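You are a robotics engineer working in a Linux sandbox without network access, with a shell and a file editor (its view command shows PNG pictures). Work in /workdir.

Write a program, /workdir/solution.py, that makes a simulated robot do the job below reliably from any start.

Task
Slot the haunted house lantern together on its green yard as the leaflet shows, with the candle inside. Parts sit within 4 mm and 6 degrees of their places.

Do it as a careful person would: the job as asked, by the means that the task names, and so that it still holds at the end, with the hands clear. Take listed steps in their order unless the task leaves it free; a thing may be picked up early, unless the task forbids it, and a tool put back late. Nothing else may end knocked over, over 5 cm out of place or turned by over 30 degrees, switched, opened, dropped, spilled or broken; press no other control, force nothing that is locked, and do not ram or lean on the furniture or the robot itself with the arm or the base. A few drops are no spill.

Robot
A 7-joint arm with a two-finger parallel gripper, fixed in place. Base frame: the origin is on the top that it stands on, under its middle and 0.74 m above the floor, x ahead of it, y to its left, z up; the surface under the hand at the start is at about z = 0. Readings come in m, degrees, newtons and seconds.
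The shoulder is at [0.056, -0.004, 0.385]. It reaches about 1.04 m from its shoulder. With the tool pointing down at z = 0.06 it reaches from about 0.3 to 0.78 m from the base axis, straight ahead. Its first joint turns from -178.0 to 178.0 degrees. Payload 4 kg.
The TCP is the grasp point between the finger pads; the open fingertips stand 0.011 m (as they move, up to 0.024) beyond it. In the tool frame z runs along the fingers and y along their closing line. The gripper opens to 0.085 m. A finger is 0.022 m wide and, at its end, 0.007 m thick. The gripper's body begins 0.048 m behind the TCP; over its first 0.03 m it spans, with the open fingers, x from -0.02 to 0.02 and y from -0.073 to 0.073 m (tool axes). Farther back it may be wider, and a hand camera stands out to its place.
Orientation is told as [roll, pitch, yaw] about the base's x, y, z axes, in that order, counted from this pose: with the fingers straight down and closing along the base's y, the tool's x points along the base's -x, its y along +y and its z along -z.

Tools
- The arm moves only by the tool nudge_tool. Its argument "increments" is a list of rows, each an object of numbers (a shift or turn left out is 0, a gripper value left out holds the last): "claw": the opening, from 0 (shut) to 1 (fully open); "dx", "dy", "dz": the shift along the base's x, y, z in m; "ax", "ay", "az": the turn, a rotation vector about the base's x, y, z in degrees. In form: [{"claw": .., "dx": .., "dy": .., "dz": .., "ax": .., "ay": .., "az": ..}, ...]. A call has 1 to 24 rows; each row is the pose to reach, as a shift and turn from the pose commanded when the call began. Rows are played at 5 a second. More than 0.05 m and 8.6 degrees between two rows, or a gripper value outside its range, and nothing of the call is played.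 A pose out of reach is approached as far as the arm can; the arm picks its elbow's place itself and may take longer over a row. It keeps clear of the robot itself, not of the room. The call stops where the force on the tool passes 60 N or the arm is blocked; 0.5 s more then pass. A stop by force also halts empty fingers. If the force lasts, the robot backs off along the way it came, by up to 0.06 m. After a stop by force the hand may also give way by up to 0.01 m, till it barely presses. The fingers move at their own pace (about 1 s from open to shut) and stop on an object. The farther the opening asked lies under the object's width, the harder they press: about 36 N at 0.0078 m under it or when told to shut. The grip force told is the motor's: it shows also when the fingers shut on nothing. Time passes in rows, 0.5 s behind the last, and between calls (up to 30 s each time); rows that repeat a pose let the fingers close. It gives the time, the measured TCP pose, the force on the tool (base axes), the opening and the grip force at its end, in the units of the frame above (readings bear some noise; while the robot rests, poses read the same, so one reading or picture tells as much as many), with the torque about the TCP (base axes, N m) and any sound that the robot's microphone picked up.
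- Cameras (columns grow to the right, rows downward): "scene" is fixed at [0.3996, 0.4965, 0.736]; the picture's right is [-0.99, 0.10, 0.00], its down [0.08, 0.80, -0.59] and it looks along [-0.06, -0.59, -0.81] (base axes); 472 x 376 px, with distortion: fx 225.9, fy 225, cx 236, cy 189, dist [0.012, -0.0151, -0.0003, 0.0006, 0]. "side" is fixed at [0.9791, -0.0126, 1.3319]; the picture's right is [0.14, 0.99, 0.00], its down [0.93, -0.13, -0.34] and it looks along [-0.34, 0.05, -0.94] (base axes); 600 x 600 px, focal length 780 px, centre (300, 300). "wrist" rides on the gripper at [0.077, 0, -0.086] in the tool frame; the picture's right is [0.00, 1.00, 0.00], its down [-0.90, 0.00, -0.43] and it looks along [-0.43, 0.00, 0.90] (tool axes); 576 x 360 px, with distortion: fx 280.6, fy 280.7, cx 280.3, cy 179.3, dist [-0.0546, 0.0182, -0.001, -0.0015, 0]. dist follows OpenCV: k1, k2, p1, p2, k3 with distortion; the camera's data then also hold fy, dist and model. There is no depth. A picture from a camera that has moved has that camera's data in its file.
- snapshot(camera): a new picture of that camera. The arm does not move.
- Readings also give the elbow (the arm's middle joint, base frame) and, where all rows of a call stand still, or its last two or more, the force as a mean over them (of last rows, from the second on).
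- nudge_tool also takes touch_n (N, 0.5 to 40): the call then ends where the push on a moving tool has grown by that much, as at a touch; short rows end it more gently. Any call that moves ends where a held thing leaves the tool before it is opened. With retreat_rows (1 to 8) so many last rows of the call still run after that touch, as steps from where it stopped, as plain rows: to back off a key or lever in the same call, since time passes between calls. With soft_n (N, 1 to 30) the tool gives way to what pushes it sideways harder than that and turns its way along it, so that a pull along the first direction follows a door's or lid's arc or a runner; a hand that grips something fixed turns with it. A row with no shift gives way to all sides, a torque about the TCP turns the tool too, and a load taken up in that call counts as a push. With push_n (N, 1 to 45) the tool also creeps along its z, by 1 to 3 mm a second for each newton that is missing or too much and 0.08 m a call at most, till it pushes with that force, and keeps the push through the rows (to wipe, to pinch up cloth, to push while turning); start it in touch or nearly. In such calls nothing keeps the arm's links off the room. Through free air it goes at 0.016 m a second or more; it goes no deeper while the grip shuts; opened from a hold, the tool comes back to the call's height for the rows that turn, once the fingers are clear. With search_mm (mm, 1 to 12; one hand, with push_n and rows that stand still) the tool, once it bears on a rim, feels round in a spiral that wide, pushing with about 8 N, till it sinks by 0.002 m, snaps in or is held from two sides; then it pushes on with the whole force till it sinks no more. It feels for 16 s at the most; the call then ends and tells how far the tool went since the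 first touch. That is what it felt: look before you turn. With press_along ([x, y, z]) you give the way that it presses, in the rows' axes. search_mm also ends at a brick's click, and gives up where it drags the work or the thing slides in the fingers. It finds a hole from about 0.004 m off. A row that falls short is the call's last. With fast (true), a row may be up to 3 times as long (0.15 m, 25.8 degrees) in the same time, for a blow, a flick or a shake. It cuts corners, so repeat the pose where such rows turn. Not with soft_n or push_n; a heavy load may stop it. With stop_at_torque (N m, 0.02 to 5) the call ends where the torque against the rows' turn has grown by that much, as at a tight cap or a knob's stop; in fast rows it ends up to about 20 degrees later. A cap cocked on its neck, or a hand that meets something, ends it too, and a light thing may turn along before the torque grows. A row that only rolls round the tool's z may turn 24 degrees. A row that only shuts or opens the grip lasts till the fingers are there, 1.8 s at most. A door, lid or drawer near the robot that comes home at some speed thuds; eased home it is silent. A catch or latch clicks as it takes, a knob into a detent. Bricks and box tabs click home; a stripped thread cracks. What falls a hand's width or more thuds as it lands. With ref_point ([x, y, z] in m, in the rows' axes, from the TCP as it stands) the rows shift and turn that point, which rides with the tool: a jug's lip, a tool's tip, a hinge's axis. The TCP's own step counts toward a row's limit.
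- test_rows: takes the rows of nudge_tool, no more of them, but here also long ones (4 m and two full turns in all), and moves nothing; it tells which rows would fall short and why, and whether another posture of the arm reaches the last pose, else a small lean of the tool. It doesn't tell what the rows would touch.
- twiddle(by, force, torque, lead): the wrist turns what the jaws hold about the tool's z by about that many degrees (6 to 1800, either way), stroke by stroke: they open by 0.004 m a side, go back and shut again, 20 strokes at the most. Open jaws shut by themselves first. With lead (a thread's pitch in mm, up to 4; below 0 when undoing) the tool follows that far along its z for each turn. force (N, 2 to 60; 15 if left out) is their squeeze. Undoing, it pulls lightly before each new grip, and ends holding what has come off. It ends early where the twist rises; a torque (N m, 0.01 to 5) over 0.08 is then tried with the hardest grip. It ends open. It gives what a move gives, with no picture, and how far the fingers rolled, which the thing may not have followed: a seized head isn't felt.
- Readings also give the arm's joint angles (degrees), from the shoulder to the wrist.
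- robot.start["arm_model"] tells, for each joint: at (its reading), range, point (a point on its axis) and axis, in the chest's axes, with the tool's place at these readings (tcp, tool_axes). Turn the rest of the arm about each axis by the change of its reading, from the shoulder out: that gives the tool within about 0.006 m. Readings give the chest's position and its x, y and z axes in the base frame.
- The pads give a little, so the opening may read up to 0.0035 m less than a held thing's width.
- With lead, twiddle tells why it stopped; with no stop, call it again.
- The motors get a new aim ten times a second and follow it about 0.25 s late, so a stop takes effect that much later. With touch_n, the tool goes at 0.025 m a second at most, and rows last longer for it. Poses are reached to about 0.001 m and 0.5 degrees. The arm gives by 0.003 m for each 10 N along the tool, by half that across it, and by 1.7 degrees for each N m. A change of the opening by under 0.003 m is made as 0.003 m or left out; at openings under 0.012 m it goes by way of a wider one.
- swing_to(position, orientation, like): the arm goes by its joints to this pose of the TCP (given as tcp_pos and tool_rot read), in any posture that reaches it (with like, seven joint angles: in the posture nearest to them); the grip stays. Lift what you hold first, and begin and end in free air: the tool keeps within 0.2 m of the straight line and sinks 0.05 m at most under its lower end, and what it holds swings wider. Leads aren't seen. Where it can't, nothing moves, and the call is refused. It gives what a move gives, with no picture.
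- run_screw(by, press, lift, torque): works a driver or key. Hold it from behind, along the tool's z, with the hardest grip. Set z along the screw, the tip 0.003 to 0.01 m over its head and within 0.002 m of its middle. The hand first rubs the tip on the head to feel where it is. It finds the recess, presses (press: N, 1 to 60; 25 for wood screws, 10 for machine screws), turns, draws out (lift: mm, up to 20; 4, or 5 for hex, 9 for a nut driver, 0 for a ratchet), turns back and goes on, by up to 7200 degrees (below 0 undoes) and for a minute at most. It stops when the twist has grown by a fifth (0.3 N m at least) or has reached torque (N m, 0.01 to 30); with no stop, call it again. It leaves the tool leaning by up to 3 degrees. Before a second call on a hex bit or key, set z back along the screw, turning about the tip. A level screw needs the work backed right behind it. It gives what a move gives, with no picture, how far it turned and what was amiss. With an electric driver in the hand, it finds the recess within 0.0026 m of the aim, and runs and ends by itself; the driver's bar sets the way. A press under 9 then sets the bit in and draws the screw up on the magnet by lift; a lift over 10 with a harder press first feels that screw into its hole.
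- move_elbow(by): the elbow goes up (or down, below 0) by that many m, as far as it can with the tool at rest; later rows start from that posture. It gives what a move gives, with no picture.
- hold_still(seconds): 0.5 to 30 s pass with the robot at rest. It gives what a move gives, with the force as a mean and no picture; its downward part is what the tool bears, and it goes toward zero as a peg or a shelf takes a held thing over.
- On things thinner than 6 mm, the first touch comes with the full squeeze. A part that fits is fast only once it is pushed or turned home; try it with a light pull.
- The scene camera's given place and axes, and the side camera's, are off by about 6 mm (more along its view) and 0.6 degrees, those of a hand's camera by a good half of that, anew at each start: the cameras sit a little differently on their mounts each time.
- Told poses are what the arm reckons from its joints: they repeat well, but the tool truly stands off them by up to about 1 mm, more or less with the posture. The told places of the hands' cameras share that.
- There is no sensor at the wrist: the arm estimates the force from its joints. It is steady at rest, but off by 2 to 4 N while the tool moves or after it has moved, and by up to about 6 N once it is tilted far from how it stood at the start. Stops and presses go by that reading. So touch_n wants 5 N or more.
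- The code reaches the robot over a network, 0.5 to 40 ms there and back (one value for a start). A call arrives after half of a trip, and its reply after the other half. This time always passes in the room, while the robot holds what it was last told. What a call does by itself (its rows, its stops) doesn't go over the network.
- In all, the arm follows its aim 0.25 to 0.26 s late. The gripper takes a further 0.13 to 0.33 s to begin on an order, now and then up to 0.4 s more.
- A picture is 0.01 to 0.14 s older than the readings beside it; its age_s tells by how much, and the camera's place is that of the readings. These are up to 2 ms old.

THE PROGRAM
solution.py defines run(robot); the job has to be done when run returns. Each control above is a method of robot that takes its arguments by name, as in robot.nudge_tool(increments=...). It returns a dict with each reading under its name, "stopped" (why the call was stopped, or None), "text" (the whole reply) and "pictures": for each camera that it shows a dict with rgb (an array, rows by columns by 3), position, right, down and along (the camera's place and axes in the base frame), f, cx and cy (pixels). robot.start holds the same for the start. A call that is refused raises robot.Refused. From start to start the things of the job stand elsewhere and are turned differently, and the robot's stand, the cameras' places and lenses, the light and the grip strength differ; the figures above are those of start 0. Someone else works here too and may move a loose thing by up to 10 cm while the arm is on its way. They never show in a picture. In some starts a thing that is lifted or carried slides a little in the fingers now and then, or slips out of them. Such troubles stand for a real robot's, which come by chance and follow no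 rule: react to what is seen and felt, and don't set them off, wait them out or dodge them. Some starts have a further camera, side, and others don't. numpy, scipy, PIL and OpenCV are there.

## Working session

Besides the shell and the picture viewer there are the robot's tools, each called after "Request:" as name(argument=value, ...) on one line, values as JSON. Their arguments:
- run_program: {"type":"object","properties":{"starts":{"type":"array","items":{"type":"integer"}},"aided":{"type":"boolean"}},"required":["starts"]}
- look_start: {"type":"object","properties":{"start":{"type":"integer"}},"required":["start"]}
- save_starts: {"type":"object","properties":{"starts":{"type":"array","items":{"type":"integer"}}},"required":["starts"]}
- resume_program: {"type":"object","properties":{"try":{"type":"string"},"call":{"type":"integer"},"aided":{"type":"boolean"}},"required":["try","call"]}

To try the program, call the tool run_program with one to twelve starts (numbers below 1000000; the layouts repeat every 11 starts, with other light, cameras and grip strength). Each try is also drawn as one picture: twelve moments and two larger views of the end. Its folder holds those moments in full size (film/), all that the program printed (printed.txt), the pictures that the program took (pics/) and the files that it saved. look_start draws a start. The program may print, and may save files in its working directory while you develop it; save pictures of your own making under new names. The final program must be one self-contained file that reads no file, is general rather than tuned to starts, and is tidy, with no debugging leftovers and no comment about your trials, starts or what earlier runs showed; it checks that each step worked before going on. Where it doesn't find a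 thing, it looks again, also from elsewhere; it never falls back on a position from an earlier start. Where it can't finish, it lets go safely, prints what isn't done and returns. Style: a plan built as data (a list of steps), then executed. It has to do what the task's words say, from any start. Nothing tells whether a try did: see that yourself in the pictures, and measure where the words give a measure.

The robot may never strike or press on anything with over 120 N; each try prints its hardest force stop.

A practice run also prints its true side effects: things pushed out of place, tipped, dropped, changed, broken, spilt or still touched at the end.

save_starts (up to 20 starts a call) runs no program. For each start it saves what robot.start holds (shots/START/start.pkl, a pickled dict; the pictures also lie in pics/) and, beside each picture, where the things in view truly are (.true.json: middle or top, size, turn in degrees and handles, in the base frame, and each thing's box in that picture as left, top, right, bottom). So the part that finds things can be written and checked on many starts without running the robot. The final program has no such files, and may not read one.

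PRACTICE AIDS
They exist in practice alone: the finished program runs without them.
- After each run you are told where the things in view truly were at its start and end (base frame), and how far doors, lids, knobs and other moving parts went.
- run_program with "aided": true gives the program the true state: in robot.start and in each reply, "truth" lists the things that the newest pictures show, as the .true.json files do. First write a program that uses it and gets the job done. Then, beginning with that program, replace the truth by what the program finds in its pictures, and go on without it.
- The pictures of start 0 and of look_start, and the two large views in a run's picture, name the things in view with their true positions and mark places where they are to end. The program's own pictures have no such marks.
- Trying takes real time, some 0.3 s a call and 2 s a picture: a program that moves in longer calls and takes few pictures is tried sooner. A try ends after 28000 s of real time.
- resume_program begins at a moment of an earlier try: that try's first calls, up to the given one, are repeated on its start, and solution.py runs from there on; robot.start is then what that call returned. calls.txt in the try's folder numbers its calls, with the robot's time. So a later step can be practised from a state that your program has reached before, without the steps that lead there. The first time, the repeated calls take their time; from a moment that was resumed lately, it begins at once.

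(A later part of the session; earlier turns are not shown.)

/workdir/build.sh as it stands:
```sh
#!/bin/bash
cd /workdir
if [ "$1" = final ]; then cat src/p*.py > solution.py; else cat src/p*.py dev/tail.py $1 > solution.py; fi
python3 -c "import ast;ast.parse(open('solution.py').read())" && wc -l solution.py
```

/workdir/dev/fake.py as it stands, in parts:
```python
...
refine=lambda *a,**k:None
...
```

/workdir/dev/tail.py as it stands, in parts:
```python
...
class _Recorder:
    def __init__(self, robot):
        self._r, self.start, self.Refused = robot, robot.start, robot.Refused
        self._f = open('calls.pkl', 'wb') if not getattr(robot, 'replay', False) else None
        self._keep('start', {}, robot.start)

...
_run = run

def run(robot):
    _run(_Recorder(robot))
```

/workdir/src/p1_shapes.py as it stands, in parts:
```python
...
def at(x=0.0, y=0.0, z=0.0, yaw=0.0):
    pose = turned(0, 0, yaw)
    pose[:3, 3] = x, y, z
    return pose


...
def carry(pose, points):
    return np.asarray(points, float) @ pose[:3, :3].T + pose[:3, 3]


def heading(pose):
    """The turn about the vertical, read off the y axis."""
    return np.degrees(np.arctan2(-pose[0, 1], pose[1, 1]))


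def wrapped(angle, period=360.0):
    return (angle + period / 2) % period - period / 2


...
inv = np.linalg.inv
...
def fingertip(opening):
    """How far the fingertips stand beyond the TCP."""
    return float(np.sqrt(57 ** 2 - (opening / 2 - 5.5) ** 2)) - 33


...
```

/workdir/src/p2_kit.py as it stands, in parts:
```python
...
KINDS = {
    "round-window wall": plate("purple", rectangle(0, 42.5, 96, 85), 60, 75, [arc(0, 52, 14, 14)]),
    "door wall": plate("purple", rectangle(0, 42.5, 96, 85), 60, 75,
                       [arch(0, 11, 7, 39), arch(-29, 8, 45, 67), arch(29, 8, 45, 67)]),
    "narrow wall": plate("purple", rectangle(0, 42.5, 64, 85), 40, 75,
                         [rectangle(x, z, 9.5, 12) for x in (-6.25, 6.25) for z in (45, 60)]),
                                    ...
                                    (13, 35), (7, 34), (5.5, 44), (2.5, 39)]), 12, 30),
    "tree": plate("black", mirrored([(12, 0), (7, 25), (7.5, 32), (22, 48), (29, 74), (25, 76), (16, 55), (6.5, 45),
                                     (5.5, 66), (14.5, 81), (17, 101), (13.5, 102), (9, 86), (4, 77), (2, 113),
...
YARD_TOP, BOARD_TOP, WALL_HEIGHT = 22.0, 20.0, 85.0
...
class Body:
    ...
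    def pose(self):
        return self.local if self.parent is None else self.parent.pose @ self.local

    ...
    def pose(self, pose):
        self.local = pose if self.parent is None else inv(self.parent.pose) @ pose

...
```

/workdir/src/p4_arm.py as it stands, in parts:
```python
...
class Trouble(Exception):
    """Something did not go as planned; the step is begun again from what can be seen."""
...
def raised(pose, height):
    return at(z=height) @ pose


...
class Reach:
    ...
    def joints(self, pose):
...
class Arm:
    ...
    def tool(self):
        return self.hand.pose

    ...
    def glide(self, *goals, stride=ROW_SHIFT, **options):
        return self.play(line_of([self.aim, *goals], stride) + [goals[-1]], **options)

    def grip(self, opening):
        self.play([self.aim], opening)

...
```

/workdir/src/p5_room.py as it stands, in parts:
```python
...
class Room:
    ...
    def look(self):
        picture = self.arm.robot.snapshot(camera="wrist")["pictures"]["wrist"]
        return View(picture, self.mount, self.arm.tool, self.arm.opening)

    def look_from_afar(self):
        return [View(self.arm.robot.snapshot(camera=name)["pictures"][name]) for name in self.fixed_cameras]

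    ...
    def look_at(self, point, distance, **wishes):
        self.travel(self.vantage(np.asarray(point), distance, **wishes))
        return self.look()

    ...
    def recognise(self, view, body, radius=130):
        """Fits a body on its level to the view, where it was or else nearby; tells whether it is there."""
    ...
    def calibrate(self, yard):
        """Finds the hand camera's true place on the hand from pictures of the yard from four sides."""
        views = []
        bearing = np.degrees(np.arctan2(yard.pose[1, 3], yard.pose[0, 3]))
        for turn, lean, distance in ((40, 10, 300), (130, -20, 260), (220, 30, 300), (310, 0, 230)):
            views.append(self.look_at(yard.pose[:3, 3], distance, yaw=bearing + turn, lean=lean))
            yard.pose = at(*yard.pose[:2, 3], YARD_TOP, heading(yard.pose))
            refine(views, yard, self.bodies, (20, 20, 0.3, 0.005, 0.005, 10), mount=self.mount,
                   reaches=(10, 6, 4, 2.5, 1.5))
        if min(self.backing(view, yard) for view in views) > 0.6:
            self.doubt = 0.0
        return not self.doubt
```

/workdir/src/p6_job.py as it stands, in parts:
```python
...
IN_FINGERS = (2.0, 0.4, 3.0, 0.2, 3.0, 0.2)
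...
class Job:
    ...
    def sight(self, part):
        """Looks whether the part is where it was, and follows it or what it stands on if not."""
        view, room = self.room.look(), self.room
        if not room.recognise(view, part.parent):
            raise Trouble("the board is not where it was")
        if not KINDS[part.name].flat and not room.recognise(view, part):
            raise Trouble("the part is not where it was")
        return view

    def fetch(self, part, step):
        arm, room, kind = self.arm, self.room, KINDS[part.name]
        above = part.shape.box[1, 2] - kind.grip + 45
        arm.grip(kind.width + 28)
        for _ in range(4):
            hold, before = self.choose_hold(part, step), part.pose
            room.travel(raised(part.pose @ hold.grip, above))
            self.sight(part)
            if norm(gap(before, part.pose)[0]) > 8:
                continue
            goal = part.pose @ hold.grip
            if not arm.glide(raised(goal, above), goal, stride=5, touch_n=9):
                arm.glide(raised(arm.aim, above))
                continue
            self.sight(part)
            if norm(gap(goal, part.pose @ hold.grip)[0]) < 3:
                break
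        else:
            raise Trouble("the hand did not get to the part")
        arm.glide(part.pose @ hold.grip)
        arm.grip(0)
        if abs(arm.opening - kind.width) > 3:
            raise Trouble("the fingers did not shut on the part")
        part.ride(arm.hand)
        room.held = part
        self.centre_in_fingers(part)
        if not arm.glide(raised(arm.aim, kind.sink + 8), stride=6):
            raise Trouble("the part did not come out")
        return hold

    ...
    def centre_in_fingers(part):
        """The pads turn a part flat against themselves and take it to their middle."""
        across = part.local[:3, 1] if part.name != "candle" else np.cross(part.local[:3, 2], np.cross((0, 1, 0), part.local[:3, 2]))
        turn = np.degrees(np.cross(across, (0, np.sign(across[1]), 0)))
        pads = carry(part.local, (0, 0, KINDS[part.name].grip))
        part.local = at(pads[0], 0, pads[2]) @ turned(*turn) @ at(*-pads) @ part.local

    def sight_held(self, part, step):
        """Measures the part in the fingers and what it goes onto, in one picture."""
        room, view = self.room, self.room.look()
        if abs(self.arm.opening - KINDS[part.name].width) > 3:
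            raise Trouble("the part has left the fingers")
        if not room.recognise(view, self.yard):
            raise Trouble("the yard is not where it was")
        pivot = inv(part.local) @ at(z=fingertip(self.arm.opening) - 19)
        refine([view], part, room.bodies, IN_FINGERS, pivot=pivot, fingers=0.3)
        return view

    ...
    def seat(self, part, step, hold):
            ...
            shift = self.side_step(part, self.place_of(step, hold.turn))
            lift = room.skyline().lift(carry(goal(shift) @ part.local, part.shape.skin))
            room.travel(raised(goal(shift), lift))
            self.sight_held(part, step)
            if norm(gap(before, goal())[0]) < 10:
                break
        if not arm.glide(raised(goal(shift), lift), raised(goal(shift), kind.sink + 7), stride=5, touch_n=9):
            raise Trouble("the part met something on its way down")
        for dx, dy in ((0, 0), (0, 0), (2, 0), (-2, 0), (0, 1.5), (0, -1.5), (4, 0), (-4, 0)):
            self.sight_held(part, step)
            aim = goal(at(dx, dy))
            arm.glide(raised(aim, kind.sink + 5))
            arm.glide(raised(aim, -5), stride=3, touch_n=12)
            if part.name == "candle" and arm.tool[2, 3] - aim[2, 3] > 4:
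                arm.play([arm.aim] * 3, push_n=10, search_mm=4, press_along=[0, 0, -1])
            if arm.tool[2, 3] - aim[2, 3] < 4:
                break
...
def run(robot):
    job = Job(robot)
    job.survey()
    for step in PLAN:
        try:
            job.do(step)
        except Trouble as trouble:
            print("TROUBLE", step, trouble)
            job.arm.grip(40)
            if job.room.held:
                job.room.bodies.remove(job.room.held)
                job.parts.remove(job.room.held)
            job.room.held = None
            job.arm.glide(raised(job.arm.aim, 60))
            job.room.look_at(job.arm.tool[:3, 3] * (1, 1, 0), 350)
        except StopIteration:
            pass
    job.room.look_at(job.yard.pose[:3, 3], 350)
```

View /workdir/v/s.png

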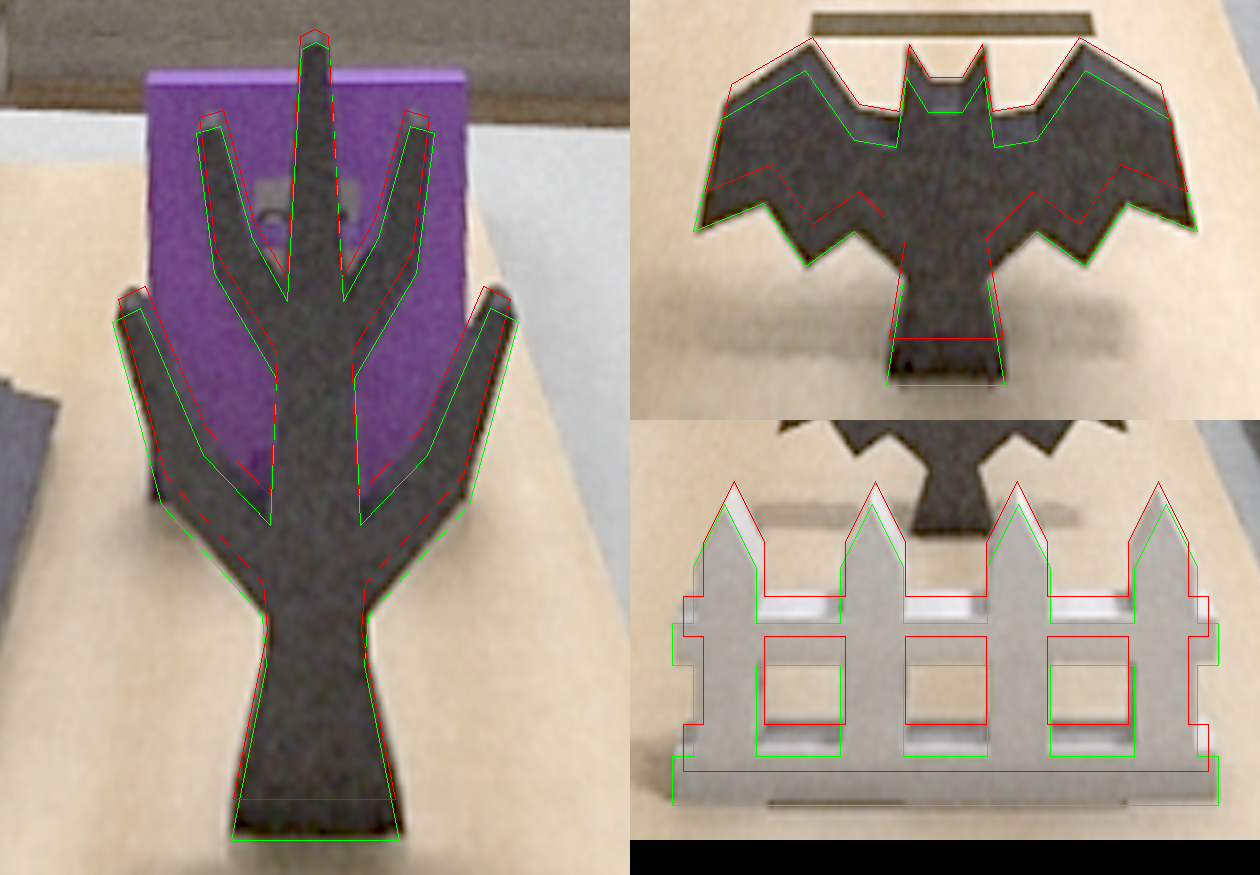

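```bash
cd /workdir; python3 - <<'E'
s=open('src/p2_kit.py').read()
s=s.replace("(7.5, 32), (22, 48), (29, 74), (25, 76), (16, 55)","(7.5, 32), (23, 49), (28.7, 74), (25.5, 76), (16, 55)")
open('src/p2_kit.py','w').write(s)
s=open('src/p5_room.py').read()
a=s.index('        bearing = np.degrees(np.arctan2(yard.pose'); b=s.index('            yard.pose = at(*yard.pose[:2, 3], YARD_TOP')
s=s[:a]+'''        first = min(heading(yard.pose) + np.array([90, 270]),
                    key=lambda yaw: abs(wrapped(yaw - self.arm.reach.joints(self.arm.tool)[0] - 90)))
        for turn, aside, lean, distance in ((0, 90, 10, 330), (0, -90, -10, 260), (90, 0, -20, 250),
                                            (180, -90, 30, 300), (180, 90, 0, 260)):
            views.append(self.look_at(carry(yard.pose, (aside, 0, 0)), distance, yaw=first + turn, lean=lean))
'''+s[b:]
s=s.replace("from four sides","from several sides")
open('src/p5_room.py','w').write(s)
s=open('src/p6_job.py').read()
a=s.index("            if not arm.glide(raised(goal, above), goal, stride=5"); b=s.index("        else:\n            raise Trouble(\"the hand did not get")
s=s[:a]+'''            if arm.glide(raised(goal, above), goal, stride=5, touch_n=9):
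                break
            arm.glide(raised(arm.aim, above))
'''+s[b:]
s=s.replace('''        arm.glide(part.pose @ hold.grip)
        arm.grip(0)''','''        arm.grip(0)''')
s=s.replace('''        self.centre_in_fingers(part)
''','''        self.centre_in_fingers(part)
        room.look()
''')
s=s.replace('''        pivot = inv(part.local) @ at(z=fingertip(self.arm.opening) - 19)
        refine([view], part, room.bodies, IN_FINGERS, pivot=pivot, fingers=0.3)
''','')
s=s.replace('''        if not KINDS[part.name].flat and not room.recognise(view, part):
            raise Trouble("the part is not where it was")
''','''        before = part.pose
        if not KINDS[part.name].flat and not room.recognise(view, part):
            raise Trouble("the part is not where it was")
        if part.name == "candle":
            part.pose = at(*part.pose[:3, 3], heading(before))
''')
s=s.replace('''        for dx, dy in ((0, 0), (0, 0), (2, 0), (-2, 0), (0, 1.5), (0, -1.5), (4, 0), (-4, 0)):''','''        for dx, dy in ((0, 0), (2, 0), (-2, 0), (0, 1.5), (0, -1.5), (4, 0), (-4, 0)):''')
s=s.replace('''            job.room.look_at(job.arm.tool[:3, 3] * (1, 1, 0), 350)
''','''            job.room.look_at(job.arm.tool[:3, 3] * (1, 1, 0), 350)
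            job.room.look_from_afar()
''')
open('src/p6_job.py','w').write(s)
s=open('dev/tail.py').read()
s=s.replace("calls.pkl","record.pkl")
s=s.replace("def run(robot):\n    _run(_Recorder(robot))","""def run(robot):
    r = _Recorder(robot)
    try:
        _run(r)
    finally:
        if r._f: r._f.close()
    print('\\n' * 1500 + 'end')""")
open('dev/tail.py','w').write(s)
E
./build.sh; cd dev; python3 fake.py 4 | tail -14
```

```text
1212 solution.pyTraceback (most recent call last):
  File "/workdir/dev/fake.py", line 30, in <module>
    r=R(); job=Job(r); job.survey(); print('survey',r.t)
                       ~~~~~~~~~~^^
  File "/workdir/src/p6_job.py", line 39, in survey
    room.hunt(board, beside + around)
    ~~~~~~~~~^^^^^^^^^^^^^^^^^^^^^^^^
  File "/workdir/dev/fake.py", line 27, in hunt
    self.look_at(np.r_[spots[0],0],480); body.pose=T[body.name]; self.look_at(body.pose[:3,3],380)
                                                   ~^^^^^^^^^^^
KeyError: 'fittings board'
```

Request:
run_program(starts=[5,6,7,8,9,10,11,12,13,14], aided=true)

```text
start 5: the program ran to its end; ended at 397 s after 224 calls; force stops 0; side effects: none; picture: runs/008_start5/film.png
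truly, at the start (base frame, m): lantern yard middle [0.523, 0.014, 0.011], turned 45.0 degrees; round-window wall middle [0.315, -0.085, 0.055], turned 43.0 degrees; narrow wall middle [0.231, -0.163, 0.055], turned 43.0 degrees; narrow wall middle [0.733, 0.268, 0.055], turned 50.0 degrees; door wall middle [0.359, -0.132, 0.055], turned 43.0 degrees; rooftop bat middle [0.402, -0.179, 0.035], turned 43.0 degrees; bare tree middle [0.683, 0.311, 0.069], turned 50.0 degrees; gravestone middle [0.783, 0.227, 0.036], turned 50.0 degrees; gravestone middle [0.318, -0.257, 0.036], turned 43.0 degrees; picket fence middle [0.275, -0.21, 0.034], turned 43.0 degrees; picket fence middle [0.446, -0.226, 0.034], turned 43.0 degrees; battery candle middle [0.741, 0.113, 0.05], turned 50.0 degrees; tower roof middle [0.64, 0.203, 0.06], turned 50.0 degrees; lantern leaflet middle [0.277, 0.22, 0.133], turned 39.0 degrees; lantern fittings board middle [0.719, 0.203, 0.01], turned 50.0 degrees
truly, at the end (base frame, m): lantern yard middle [0.523, 0.014, 0.011], turned 45.0 degrees; round-window wall middle [0.473, 0.064, 0.057], turned 45.0 degrees; narrow wall middle [0.466, 0.007, 0.057], turned -45.0 degrees; narrow wall middle [0.53, 0.071, 0.057], turned -45.0 degrees; door wall middle [0.524, 0.013, 0.057], turned 45.0 degrees; rooftop bat middle [0.499, 0.039, 0.194], turned 45.0 degrees; bare tree middle [0.56, 0.107, 0.071], turned -135.0 degrees; gravestone middle [0.472, -0.059, 0.038], turned 45.0 degrees; gravestone middle [0.422, -0.017, 0.038], turned 45.0 degrees; picket fence middle [0.628, 0.008, 0.036], turned 45.0 degrees; picket fence middle [0.529, -0.09, 0.036], turned 45.0 degrees; battery candle middle [0.499, 0.039, 0.036], turned 47.0 degrees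; tower roof middle [0.499, 0.039, 0.139], turned 46.0 degrees; lantern parts board middle [0.341, -0.193, 0.01], turned 43.0 degrees; lantern leaflet middle [0.277, 0.22, 0.133], turned 39.0 degrees; lantern fittings board middle [0.719, 0.203, 0.01], turned 50.0 degrees
[627.6   7.7  76.1] r=[0.0, 0.2, -135.0] F=[-1.2, 0.2, 0.1] w=5.9 q=[-14  61 -28  79  33  48  21]  
  [218] snapshot wrist
recognise yard True [522.6  13.6  21.7  45.1] back=0.67 TRUE-est [ 0.5 -0.   0.3] yaw -0.1 tilt 0 cpu=0.5
held fence shift [0. 0. 0. 0. 0. 0.] back=0.23 TRUE-est [ 0.5 -0.1  0.5] yaw 0.0 tilt 0
  [219] nudge 2  t=388 p=[627.3   8.4  74.1] r=[-0.1, 0.1, -135.0] F=[-0.3, -0.6, 0.9] w=5.9 q=[-14  61 -28  79  33  48  21]  
  [220] nudge 10 {'touch_n': 12} t=391 p=[627.7   8.2  54.5] r=[-0.1, 0.1, -135.0] F=[-4.8, -0.4, 9.9] w=5.9 q=[-14  63 -27  79  34  46  20]  
  [221] nudge 1  t=393 p=[627.4   8.2  54.5] r=[-0.1, 0.1, -135.0] F=[-1.1, 0.1, -0.3] w=19.9 q=[-14  63 -27  79  34  46  20]  
  [222] nudge 5  t=394 p=[627.7   8.2 109.4] r=[-0.1, 0.1, -135.0] F=[-0.7, -1.5, -2.2] w=19.9 q=[-14  58 -29  79  31  51  22]  
  [223] nudge 10  t=397 p=[494.4 -11.6 263.2] r=[0.3, 10.0, -134.8] F=[1.0, -1.7, -0.9] w=19.9 q=[-38  29 -44 107  19  44  32]  
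  [224] snapshot wrist




























































































































































































































































































































































































































































































































































































































































































































































































































































































































































































































































































































































































































































































































































































































































































































































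end

start 6: the program ran to its end; ended at 407 s after 224 calls; force stops 0; side effects: none; picture: runs/008_start6/film.png
truly, at the start (base frame, m): lantern yard middle [0.526, 0.034, 0.011], turned 51.0 degrees; round-window wall middle [0.302, -0.056, 0.055], turned 46.0 degrees; narrow wall middle [0.222, -0.139, 0.055], turned 46.0 degrees; narrow wall middle [0.745, 0.279, 0.055], turned 45.0 degrees; door wall middle [0.348, -0.1, 0.055], turned 46.0 degrees; rooftop bat middle [0.394, -0.144, 0.035], turned 46.0 degrees; bare tree middle [0.698, 0.326, 0.069], turned 45.0 degrees; gravestone middle [0.79, 0.233, 0.036], turned 45.0 degrees; gravestone middle [0.315, -0.227, 0.036], turned 46.0 degrees; picket fence middle [0.268, -0.183, 0.034], turned 46.0 degrees; picket fence middle [0.44, -0.188, 0.034], turned 46.0 degrees; battery candle middle [0.737, 0.124, 0.05], turned 45.0 degrees; tower roof middle [0.646, 0.223, 0.06], turned 45.0 degrees; lantern leaflet middle [0.278, 0.234, 0.133], turned 43.0 degrees; lantern fittings board middle [0.724, 0.216, 0.01], turned 45.0 degrees; lantern parts board middle [0.334, -0.162, 0.01], turned 46.0 degrees
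truly, at the end (base frame, m): lantern yard middle [0.526, 0.033, 0.011], turned 51.0 degrees; round-window wall middle [0.471, 0.078, 0.057], turned 51.0 degrees; narrow wall middle [0.47, 0.02, 0.057], turned -38.0 degrees; narrow wall middle [0.527, 0.091, 0.057], turned -39.0 degrees; door wall middle [0.527, 0.033, 0.057], turned 52.0 degrees; rooftop bat middle [0.5, 0.056, 0.194], turned 52.0 degrees; bare tree middle [0.552, 0.131, 0.071], turned -129.0 degrees; gravestone middle [0.483, -0.045, 0.038], turned 51.0 degrees; gravestone middle [0.429, -0.009, 0.038], turned 51.0 degrees; picket fence middle [0.631, 0.04, 0.036], turned 51.0 degrees; picket fence middle [0.544, -0.07, 0.036], turned 51.0 degrees; battery candle middle [0.499, 0.055, 0.036], turned 53.0 degrees; tower roof middle [0.5, 0.056, 0.139], turned 52.0 degrees; lantern parts board middle [0.334, -0.162, 0.01], turned 46.0 degrees; lantern leaflet middle [0.278, 0.234, 0.133], turned 43.0 degrees; lantern fittings board middle [0.724, 0.216, 0.01], turned 45.0 degrees
398 p=[630.3  40.   76.6] r=[0.0, 0.0, -128.6] F=[0.3, -0.9, 1.9] w=5.9 q=[-12  62 -31  78  37  50  22]  
  [218] snapshot wrist
recognise yard True [525.8  33.2  21.7  51.5] back=0.65 TRUE-est [-0.  -0.2  0.3] yaw -0.5 tilt 0 cpu=0.3
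held fence shift [ 0. -0.  0. -0. -0. -0.] back=0.37 TRUE-est [1.1 0.1 0.5] yaw -0.4 tilt 0
  [219] nudge 2  t=399 p=[630.9  39.2  74.8] r=[0.0, 0.0, -128.6] F=[1.4, 1.2, 1.5] w=5.9 q=[-12  62 -31  78  37  50  22]  
  [220] nudge 10 {'touch_n': 12} t=401 p=[630.7  38.7  55. ] r=[0.0, -0.1, -128.6] F=[-3.4, 0.0, 11.5] w=5.9 q=[-12  64 -31  78  38  49  21]  
  [221] nudge 1  t=403 p=[630.6  38.8  55. ] r=[0.0, 0.0, -128.6] F=[0.7, 0.9, 1.7] w=20.1 q=[-12  64 -31  78  38  48  21]  
  [222] nudge 5  t=404 p=[630.3  39.7 110.2] r=[0.0, 0.0, -128.6] F=[0.3, -0.3, 0.6] w=20.1 q=[-13  59 -33  78  36  54  23]  
  [223] nudge 10  t=407 p=[503.7   9.2 269.5] r=[0.2, 10.1, -128.4] F=[2.4, -0.3, 2.3] w=20.1 q=[-38  32 -49 104  22  48  32]  
  [224] snapshot wrist




























































































































































































































































































































































































































































































































































































































































































































































































































































































































































































































































































































































































































































































































































































































































































































































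end

start 7: the program ran to its end; ended at 416 s after 225 calls; force stops 0; side effects: none; picture: runs/008_start7/film.png
truly, at the start (base frame, m): lantern yard middle [0.494, 0.014, 0.011], turned 49.0 degrees; round-window wall middle [0.297, -0.091, 0.055], turned 46.0 degrees; narrow wall middle [0.217, -0.174, 0.055], turned 46.0 degrees; narrow wall middle [0.742, 0.276, 0.055], turned 48.0 degrees; door wall middle [0.343, -0.136, 0.055], turned 46.0 degrees; rooftop bat middle [0.389, -0.18, 0.035], turned 46.0 degrees; bare tree middle [0.693, 0.321, 0.069], turned 48.0 degrees; gravestone middle [0.791, 0.233, 0.036], turned 48.0 degrees; gravestone middle [0.309, -0.263, 0.036], turned 46.0 degrees; picket fence middle [0.263, -0.219, 0.034], turned 46.0 degrees; picket fence middle [0.435, -0.225, 0.034], turned 46.0 degrees; battery candle middle [0.743, 0.121, 0.05], turned 48.0 degrees; tower roof middle [0.646, 0.215, 0.06], turned 48.0 degrees; lantern leaflet middle [0.284, 0.226, 0.133], turned 33.0 degrees; lantern fittings board middle [0.725, 0.212, 0.01], turned 48.0 degrees
truly, at the end (base frame, m): lantern yard middle [0.494, 0.014, 0.011], turned 49.0 degrees; round-window wall middle [0.44, 0.061, 0.057], turned 49.0 degrees; narrow wall middle [0.437, 0.003, 0.057], turned 139.0 degrees; narrow wall middle [0.497, 0.071, 0.057], turned -41.0 degrees; door wall middle [0.495, 0.013, 0.057], turned 49.0 degrees; rooftop bat middle [0.468, 0.038, 0.194], turned 48.0 degrees; bare tree middle [0.524, 0.11, 0.071], turned -131.0 degrees; gravestone middle [0.447, -0.062, 0.038], turned 48.0 degrees; gravestone middle [0.394, -0.023, 0.038], turned 49.0 degrees; picket fence middle [0.598, 0.015, 0.036], turned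 48.0 degrees; picket fence middle [0.506, -0.09, 0.036], turned 49.0 degrees; battery candle middle [0.468, 0.037, 0.036], turned 51.0 degrees; tower roof middle [0.468, 0.038, 0.139], turned 50.0 degrees; lantern leaflet middle [0.284, 0.226, 0.133], turned 33.0 degrees; lantern parts board middle [0.329, -0.198, 0.01], turned 46.0 degrees; lantern fittings board middle [0.725, 0.212, 0.01], turned 48.0 degrees
406 p=[598.1  15.3  77.1] r=[0.2, 0.1, -131.2] F=[0.4, -0.2, 1.2] w=6.1 q=[-19  61 -37  86  45  48  14]  
  [219] snapshot wrist
recognise yard True [493.   13.6  22.1  48.5] back=0.66 TRUE-est [ 0.9 -0.5 -0.1] yaw 0.5 tilt 0 cpu=0.4
held fence shift [ 0.  0.  0. -0. -0. -0.] back=0.68 TRUE-est [ 1.3  0.6 -0.1] yaw 0.2 tilt 0
  [220] nudge 2  t=408 p=[597.8  15.3  75. ] r=[0.0, 0.6, -131.7] F=[0.6, -0.7, 1.1] w=6.1 q=[-19  61 -37  87  45  47  14]  
  [221] nudge 10 {'touch_n': 12} t=410 p=[598.3  14.5  54.9] r=[0.0, 0.5, -131.7] F=[-3.1, 0.1, 10.1] w=6.1 q=[-19  63 -37  86  47  46  12]  
  [222] nudge 1  t=412 p=[598.   14.6  54.8] r=[0.0, 0.5, -131.7] F=[0.4, 0.4, 0.0] w=19.9 q=[-19  63 -37  86  47  46  12]  
  [223] nudge 5  t=413 p=[598.   14.6 110.2] r=[0.0, 0.5, -131.7] F=[0.9, 0.6, -0.8] w=19.9 q=[-20  58 -40  86  43  51  15]  
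  [224] nudge 10  t=416 p=[470.4  -9.7 263.7] r=[0.1, 9.8, -131.5] F=[0.2, 0.8, -0.5] w=19.9 q=[-48  33 -58 110  29  47  25]  
  [225] snapshot wrist




























































































































































































































































































































































































































































































































































































































































































































































































































































































































































































































































































































































































































































































































































































































































































































































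end

start 8: the program ran to its end; ended at 408 s after 232 calls; force stops 0; side effects: none; picture: runs/008_start8/film.png
truly, at the start (base frame, m): lantern yard middle [0.513, 0.036, 0.011], turned 56.0 degrees; round-window wall middle [0.298, -0.075, 0.055], turned 41.0 degrees; narrow wall middle [0.211, -0.15, 0.055], turned 41.0 degrees; narrow wall middle [0.745, 0.279, 0.055], turned 45.0 degrees; door wall middle [0.34, -0.123, 0.055], turned 41.0 degrees; rooftop bat middle [0.382, -0.171, 0.035], turned 41.0 degrees; bare tree middle [0.698, 0.326, 0.069], turned 45.0 degrees; gravestone middle [0.79, 0.233, 0.036], turned 45.0 degrees; gravestone middle [0.296, -0.247, 0.036], turned 41.0 degrees; picket fence middle [0.254, -0.198, 0.034], turned 41.0 degrees; picket fence middle [0.424, -0.219, 0.034], turned 41.0 degrees; battery candle middle [0.737, 0.124, 0.05], turned 45.0 degrees; tower roof middle [0.646, 0.223, 0.06], turned 45.0 degrees; lantern parts board middle [0.321, -0.183, 0.01], turned 41.0 degrees; lantern fittings board middle [0.724, 0.216, 0.01], turned 45.0 degrees; lantern leaflet middle [0.322, 0.285, 0.133], turned 58.0 degrees
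truly, at the end (base frame, m): lantern yard middle [0.513, 0.036, 0.011], turned 56.0 degrees; round-window wall middle [0.454, 0.075, 0.057], turned 56.0 degrees; narrow wall middle [0.46, 0.018, 0.057], turned -34.0 degrees; narrow wall middle [0.509, 0.093, 0.057], turned -34.0 degrees; door wall middle [0.515, 0.035, 0.057], turned 56.0 degrees; rooftop bat middle [0.485, 0.055, 0.194], turned 56.0 degrees; bare tree middle [0.531, 0.135, 0.071], turned -124.0 degrees; gravestone middle [0.477, -0.045, 0.038], turned 56.0 degrees; gravestone middle [0.42, -0.014, 0.038], turned 56.0 degrees; picket fence middle [0.617, 0.051, 0.036], turned 56.0 degrees; picket fence middle [0.54, -0.066, 0.036], turned 56.0 degrees; battery candle middle [0.485, 0.055, 0.036], turned 28.0 degrees; tower roof middle [0.485, 0.055, 0.139], turned 56.0 degrees; lantern parts board middle [0.321, -0.183, 0.01], turned 41.0 degrees; lantern leaflet middle [0.322, 0.285, 0.133], turned 58.0 degrees; lantern fittings board middle [0.724, 0.216, 0.01], turned 45.0 degrees
617.   50.4  76.8] r=[-0.2, 0.1, -123.9] F=[0.6, 1.6, -0.3] w=5.9 q=[-14  63 -37  81  43  51  21]  
  [226] snapshot wrist
recognise yard True [513.1  35.7  21.9  56.2] back=0.68 TRUE-est [0.2 0.2 0.1] yaw -0.2 tilt 0 cpu=0.4
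held fence shift [ 0.  0. -0. -0.  0. -0.] back=0.49 TRUE-est [0.8 0.3 0.6] yaw -0.1 tilt 0
  [227] nudge 2  t=400 p=[617.3  50.6  74.9] r=[-0.2, 0.1, -123.9] F=[0.0, 0.8, -1.1] w=5.9 q=[-14  63 -37  81  43  51  21]  
  [228] nudge 10 {'touch_n': 12} t=402 p=[617.2  50.2  55.1] r=[-0.2, 0.1, -123.9] F=[-4.6, -0.3, 8.5] w=5.9 q=[-14  65 -36  81  44  49  20]  
  [229] nudge 1  t=404 p=[617.   50.3  55. ] r=[-0.2, 0.1, -123.9] F=[-0.7, -0.5, -1.9] w=19.9 q=[-14  65 -36  81  44  49  20]  
  [230] nudge 5  t=406 p=[617.1  50.3 110.4] r=[-0.1, 0.2, -123.9] F=[-0.6, -0.2, -3.1] w=19.9 q=[-15  60 -38  81  41  54  22]  
  [231] nudge 11  t=408 p=[495.1   6.9 263. ] r=[0.2, 10.0, -123.7] F=[1.5, 0.9, -1.2] w=19.9 q=[-42  35 -55 106  27  49  33]  
  [232] snapshot wrist




























































































































































































































































































































































































































































































































































































































































































































































































































































































































































































































































































































































































































































































































































































































































































































































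end

start 9: the program ran to its end; ended at 399 s after 219 calls; force stops 0; side effects: none; picture: runs/008_start9/film.png
truly, at the start (base frame, m): lantern yard middle [0.527, 0.037, 0.011], turned 44.0 degrees; round-window wall middle [0.302, -0.079, 0.055], turned 48.0 degrees; narrow wall middle [0.226, -0.165, 0.055], turned 48.0 degrees; narrow wall middle [0.745, 0.279, 0.055], turned 45.0 degrees; door wall middle [0.35, -0.122, 0.055], turned 48.0 degrees; rooftop bat middle [0.398, -0.164, 0.035], turned 48.0 degrees; bare tree middle [0.698, 0.326, 0.069], turned 45.0 degrees; gravestone middle [0.79, 0.233, 0.036], turned 45.0 degrees; gravestone middle [0.322, -0.25, 0.036], turned 48.0 degrees; picket fence middle [0.274, -0.208, 0.034], turned 48.0 degrees; picket fence middle [0.446, -0.207, 0.034], turned 48.0 degrees; battery candle middle [0.737, 0.124, 0.05], turned 45.0 degrees; tower roof middle [0.646, 0.223, 0.06], turned 45.0 degrees; lantern fittings board middle [0.724, 0.216, 0.01], turned 45.0 degrees; lantern leaflet middle [0.285, 0.23, 0.133], turned 54.0 degrees
truly, at the end (base frame, m): lantern yard middle [0.527, 0.037, 0.011], turned 44.0 degrees; round-window wall middle [0.477, 0.087, 0.057], turned 44.0 degrees; narrow wall middle [0.471, 0.03, 0.057], turned 135.0 degrees; narrow wall middle [0.535, 0.093, 0.057], turned -46.0 degrees; door wall middle [0.528, 0.036, 0.057], turned 44.0 degrees; rooftop bat middle [0.504, 0.062, 0.194], turned 44.0 degrees; bare tree middle [0.565, 0.129, 0.071], turned -135.0 degrees; gravestone middle [0.475, -0.035, 0.038], turned 44.0 degrees; gravestone middle [0.425, 0.007, 0.038], turned 44.0 degrees; picket fence middle [0.632, 0.03, 0.036], turned 44.0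 degrees; picket fence middle [0.532, -0.068, 0.036], turned 44.0 degrees; battery candle middle [0.816, 0.183, 0.05], turned 50.0 degrees; tower roof middle [0.503, 0.062, 0.139], turned 45.0 degrees; lantern leaflet middle [0.285, 0.23, 0.133], turned 54.0 degrees; lantern parts board middle [0.338, -0.184, 0.01], turned 48.0 degrees; lantern fittings board middle [0.724, 0.216, 0.01], turned 45.0 degrees
2  28.9  77.5] r=[0.1, 0.2, -135.6] F=[-0.9, -1.9, 0.0] w=6.0 q=[-13  62 -32  78  37  50  16]  
  [213] snapshot wrist
recognise yard True [526.6  35.8  22.4  44.5] back=0.70 TRUE-est [ 1.1  0.6 -0.4] yaw -0.5 tilt 0 cpu=0.3
held fence shift [ 0.  0.  0. -0. -0.  0.] back=0.66 TRUE-est [ 1.4 -0.4 -0.3] yaw -0.4 tilt 0
  [214] nudge 2  t=391 p=[630.6  28.2  75.3] r=[0.1, 0.1, -135.6] F=[-0.1, -1.1, -0.1] w=6.0 q=[-14  62 -31  78  37  50  16]  
  [215] nudge 10 {'touch_n': 12} t=393 p=[631.1  28.7  55.1] r=[0.1, 0.1, -135.5] F=[-3.8, -1.1, 9.0] w=6.0 q=[-13  64 -32  78  39  48  15]  
  [216] nudge 1  t=395 p=[631.   28.7  55. ] r=[0.1, 0.1, -135.6] F=[-0.6, -0.6, 1.2] w=20.1 q=[-13  64 -32  78  39  48  15]  
  [217] nudge 5  t=396 p=[631.6  28.6 110.7] r=[0.1, 0.1, -135.6] F=[-0.4, -1.1, -0.6] w=20.1 q=[-14  59 -34  78  36  54  17]  
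  [218] nudge 10  t=399 p=[499.5  15.2 278. ] r=[-0.1, 9.9, -135.6] F=[1.3, -1.4, -0.1] w=20.1 q=[-38  30 -49 105  22  48  24]  
  [219] snapshot wrist




























































































































































































































































































































































































































































































































































































































































































































































































































































































































































































































































































































































































































































































































































































































































































































































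end

start 10: the program ran to its end; ended at 402 s after 234 calls; force stops 0; side effects: none; picture: runs/008_start10/film.png
truly, at the start (base frame, m): lantern yard middle [0.441, 0.019, 0.011], turned 44.0 degrees; round-window wall middle [0.261, -0.126, 0.055], turned 49.0 degrees; narrow wall middle [0.185, -0.212, 0.055], turned 49.0 degrees; narrow wall middle [0.716, 0.252, 0.055], turned 57.0 degrees; door wall middle [0.309, -0.168, 0.055], turned 49.0 degrees; rooftop bat middle [0.357, -0.21, 0.035], turned 49.0 degrees; bare tree middle [0.661, 0.288, 0.069], turned 57.0 degrees; gravestone middle [0.771, 0.217, 0.036], turned 57.0 degrees; gravestone middle [0.281, -0.297, 0.036], turned 49.0 degrees; picket fence middle [0.233, -0.254, 0.034], turned 49.0 degrees; picket fence middle [0.405, -0.252, 0.034], turned 49.0 degrees; battery candle middle [0.742, 0.098, 0.05], turned 57.0 degrees; tower roof middle [0.631, 0.176, 0.06], turned 57.0 degrees; lantern parts board middle [0.298, -0.23, 0.01], turned 49.0 degrees
truly, at the end (base frame, m): lantern yard middle [0.441, 0.019, 0.011], turned 44.0 degrees; round-window wall middle [0.392, 0.07, 0.057], turned 44.0 degrees; narrow wall middle [0.384, 0.013, 0.057], turned 134.0 degrees; narrow wall middle [0.449, 0.075, 0.057], turned -46.0 degrees; door wall middle [0.441, 0.018, 0.057], turned 44.0 degrees; rooftop bat middle [0.417, 0.043, 0.194], turned 44.0 degrees; bare tree middle [0.48, 0.111, 0.071], turned -136.0 degrees; gravestone middle [0.387, -0.053, 0.038], turned 44.0 degrees; gravestone middle [0.338, -0.01, 0.038], turned 44.0 degrees; picket fence middle [0.546, 0.011, 0.036], turned 44.0 degrees; picket fence middle [0.444, -0.087, 0.036], turned 44.0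 degrees; battery candle middle [0.417, 0.043, 0.036], turned 46.0 degrees; tower roof middle [0.417, 0.043, 0.139], turned 44.0 degrees; lantern leaflet middle [0.283, 0.251, 0.133], turned 33.0 degrees; lantern parts board middle [0.298, -0.23, 0.01], turned 49.0 degrees; lantern fittings board middle [0.709, 0.185, 0.01], turned 57.0 degrees
ot wrist
recognise yard True [441.4  18.1  21.8  44.2] back=0.75 TRUE-est [0.3 0.9 0.2] yaw -0.2 tilt 0 cpu=0.4
held fence shift [-0.  0.  0.  0.  0. -0.] back=0.18 TRUE-est [-0.7  0.1  0.6] yaw -0.5 tilt 0
  [229] nudge 2  t=394 p=[546.2  10.8  75.2] r=[0.2, 0.0, -136.0] F=[-1.5, 0.0, 0.7] w=6.1 q=[-22  58 -39  98  52  44   1]  
  [230] nudge 10 {'touch_n': 12} t=397 p=[545.9  11.3  55.3] r=[0.0, 0.0, -136.1] F=[-2.7, -0.7, 2.1] w=6.1 q=[-21  60 -38  98  53  42   0] STOP stopped in row 10: the force on the tool changed by as much as was asked; the commanded pose now lies on the r 
  [231] nudge 1  t=398 p=[545.9  11.3  55.3] r=[0.0, 0.0, -136.1] F=[-1.6, -1.0, 1.5] w=19.9 q=[-21  60 -38  98  53  42   0]  
  [232] nudge 5  t=399 p=[546.2  11.5 115.5] r=[0.0, 0.0, -136.1] F=[-1.2, -2.0, -1.0] w=19.9 q=[-24  54 -42  97  47  48   4]  
  [233] nudge 10  t=402 p=[413.5  -3.4 278.2] r=[0.0, 9.8, -136.1] F=[-1.5, -0.8, -1.0] w=19.9 q=[-58  27 -69 119  27  45  19]  
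  [234] snapshot wrist




























































































































































































































































































































































































































































































































































































































































































































































































































































































































































































































































































































































































































































































































































































































































































































































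end

start 11: the program ran to its end; ended at 403 s after 225 calls; force stops 0; side effects: none; picture: runs/008_start11/film.png
truly, at the start (base frame, m): lantern yard middle [0.488, 0.067, 0.011], turned 46.0 degrees; round-window wall middle [0.273, -0.036, 0.055], turned 44.0 degrees; narrow wall middle [0.19, -0.115, 0.055], turned 44.0 degrees; narrow wall middle [0.709, 0.315, 0.055], turned 45.0 degrees; door wall middle [0.317, -0.082, 0.055], turned 44.0 degrees; rooftop bat middle [0.361, -0.128, 0.035], turned 44.0 degrees; bare tree middle [0.662, 0.361, 0.069], turned 45.0 degrees; gravestone middle [0.755, 0.269, 0.036], turned 45.0 degrees; gravestone middle [0.278, -0.208, 0.036], turned 44.0 degrees; picket fence middle [0.234, -0.162, 0.034], turned 44.0 degrees; picket fence middle [0.405, -0.174, 0.034], turned 44.0 degrees; battery candle middle [0.702, 0.159, 0.05], turned 45.0 degrees; tower roof middle [0.61, 0.258, 0.06], turned 45.0 degrees; lantern parts board middle [0.3, -0.143, 0.01], turned 44.0 degrees
truly, at the end (base frame, m): lantern yard middle [0.488, 0.067, 0.011], turned 46.0 degrees; round-window wall middle [0.437, 0.116, 0.057], turned 46.0 degrees; narrow wall middle [0.432, 0.058, 0.057], turned -44.0 degrees; narrow wall middle [0.494, 0.123, 0.057], turned -44.0 degrees; door wall middle [0.489, 0.066, 0.057], turned 46.0 degrees; rooftop bat middle [0.463, 0.091, 0.194], turned 46.0 degrees; bare tree middle [0.523, 0.161, 0.071], turned -134.0 degrees; gravestone middle [0.438, -0.007, 0.038], turned 46.0 degrees; gravestone middle [0.388, 0.033, 0.038], turned 46.0 degrees; picket fence middle [0.593, 0.064, 0.036], turned 46.0 degrees; picket fence middle [0.496, -0.037, 0.036], turned 46.0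 degrees; battery candle middle [0.463, 0.091, 0.036], turned 47.0 degrees; tower roof middle [0.463, 0.091, 0.139], turned 47.0 degrees; lantern parts board middle [0.3, -0.143, 0.01], turned 44.0 degrees; lantern leaflet middle [0.256, 0.297, 0.133], turned 56.0 degrees; lantern fittings board middle [0.689, 0.251, 0.01], turned 45.0 degrees
[593.3  64.9  77.1] r=[-0.1, -20.1, -133.7] F=[0.5, 2.0, 3.0] w=6.0 q=[  3  67 -23  64  33  73  15]  
  [219] snapshot wrist
recognise yard True [487.6  66.7  22.7  46.2] back=0.66 TRUE-est [ 0.5 -0.1 -0.7] yaw -0.2 tilt 0 cpu=0.4
held fence shift [0. 0. 0. 0. 0. 0.] back=0.65 TRUE-est [1.9 0.3 0.3] yaw -0.3 tilt 0
  [220] nudge 2  t=394 p=[593.6  65.   75.9] r=[-0.1, -20.1, -133.7] F=[0.4, 1.7, 2.6] w=6.0 q=[  3  67 -23  64  33  73  15]  
  [221] nudge 10 {'touch_n': 12} t=396 p=[593.8  64.1  54.3] r=[-0.2, -20.2, -133.7] F=[-4.7, -1.0, 10.3] w=6.0 q=[  3  69 -22  64  33  72  15]  
  [222] nudge 1  t=398 p=[593.6  64.1  54.2] r=[-0.1, -20.2, -133.7] F=[1.4, 1.1, 1.3] w=20.0 q=[  3  69 -22  64  33  71  14]  
  [223] nudge 5  t=401 p=[593.9  64.5 109.2] r=[-0.1, -20.2, -133.7] F=[0.3, 0.8, 0.6] w=20.0 q=[  3  64 -23  64  31  76  16]  
  [224] nudge 10  t=403 p=[462.1  38.  268. ] r=[0.3, 10.0, -133.8] F=[2.1, 1.0, 0.5] w=20.0 q=[-32  24 -42 113  15  41  29]  
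  [225] snapshot wrist




























































































































































































































































































































































































































































































































































































































































































































































































































































































































































































































































































































































































































































































































































































































































































































































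end

start 12: the program ran to its end; ended at 418 s after 255 calls; force stops 0; side effects: none; picture: runs/008_start12/film.png
truly, at the start (base frame, m): lantern yard middle [0.523, 0.014, 0.011], turned 45.0 degrees; round-window wall middle [0.309, -0.076, 0.055], turned 48.0 degrees; narrow wall middle [0.232, -0.162, 0.055], turned 48.0 degrees; narrow wall middle [0.738, 0.269, 0.055], turned 39.0 degrees; door wall middle [0.356, -0.119, 0.055], turned 48.0 degrees; rooftop bat middle [0.404, -0.161, 0.035], turned 48.0 degrees; bare tree middle [0.696, 0.32, 0.069], turned 39.0 degrees; gravestone middle [0.779, 0.218, 0.036], turned 39.0 degrees; gravestone middle [0.327, -0.247, 0.036], turned 48.0 degrees; picket fence middle [0.28, -0.204, 0.034], turned 48.0 degrees; picket fence middle [0.452, -0.204, 0.034], turned 48.0 degrees; battery candle middle [0.716, 0.114, 0.05], turned 39.0 degrees; tower roof middle [0.634, 0.222, 0.06], turned 39.0 degrees; lantern parts board middle [0.344, -0.181, 0.01], turned 48.0 degrees
truly, at the end (base frame, m): lantern yard middle [0.522, 0.014, 0.011], turned 45.0 degrees; round-window wall middle [0.472, 0.065, 0.057], turned 45.0 degrees; narrow wall middle [0.466, 0.008, 0.057], turned 135.0 degrees; door wall middle [0.523, 0.013, 0.057], turned 45.0 degrees; rooftop bat middle [0.499, 0.04, 0.194], turned 45.0 degrees; bare tree middle [0.56, 0.107, 0.071], turned -135.0 degrees; gravestone middle [0.47, -0.058, 0.038], turned 45.0 degrees; gravestone middle [0.421, -0.016, 0.038], turned 45.0 degrees; picket fence middle [0.627, 0.008, 0.036], turned 45.0 degrees; picket fence middle [0.527, -0.091, 0.036], turned 45.0 degrees; tower roof middle [0.498, 0.04, 0.139], turned 45.0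 degrees; lantern parts board middle [0.344, -0.181, 0.01], turned 48.0 degrees; lantern leaflet middle [0.289, 0.238, 0.133], turned 35.0 degrees; lantern fittings board middle [0.711, 0.207, 0.01], turned 39.0 degrees
408 p=[626.5   7.3  76.8] r=[0.0, 0.2, -135.3] F=[1.6, -0.2, 0.5] w=6.0 q=[-20  64 -40  79  46  53  12]  
  [249] snapshot wrist
recognise yard True [522.   13.8  22.3  44.7] back=0.74 TRUE-est [ 0.2  0.2 -0.3] yaw 0.3 tilt 0 cpu=0.5
held fence shift [-0. -0.  0. -0. -0. -0.] back=0.79 TRUE-est [ 0.6  0.1 -0.2] yaw 0.3 tilt 0
  [250] nudge 2  t=410 p=[626.    7.4  74.5] r=[0.0, 0.2, -135.3] F=[1.1, -0.6, 0.4] w=6.0 q=[-20  64 -40  79  46  53  12]  
  [251] nudge 10 {'touch_n': 12} t=413 p=[626.4   6.8  54.5] r=[0.0, 0.0, -135.4] F=[-1.8, 0.7, 11.3] w=6.0 q=[-19  66 -38  79  47  51  12]  
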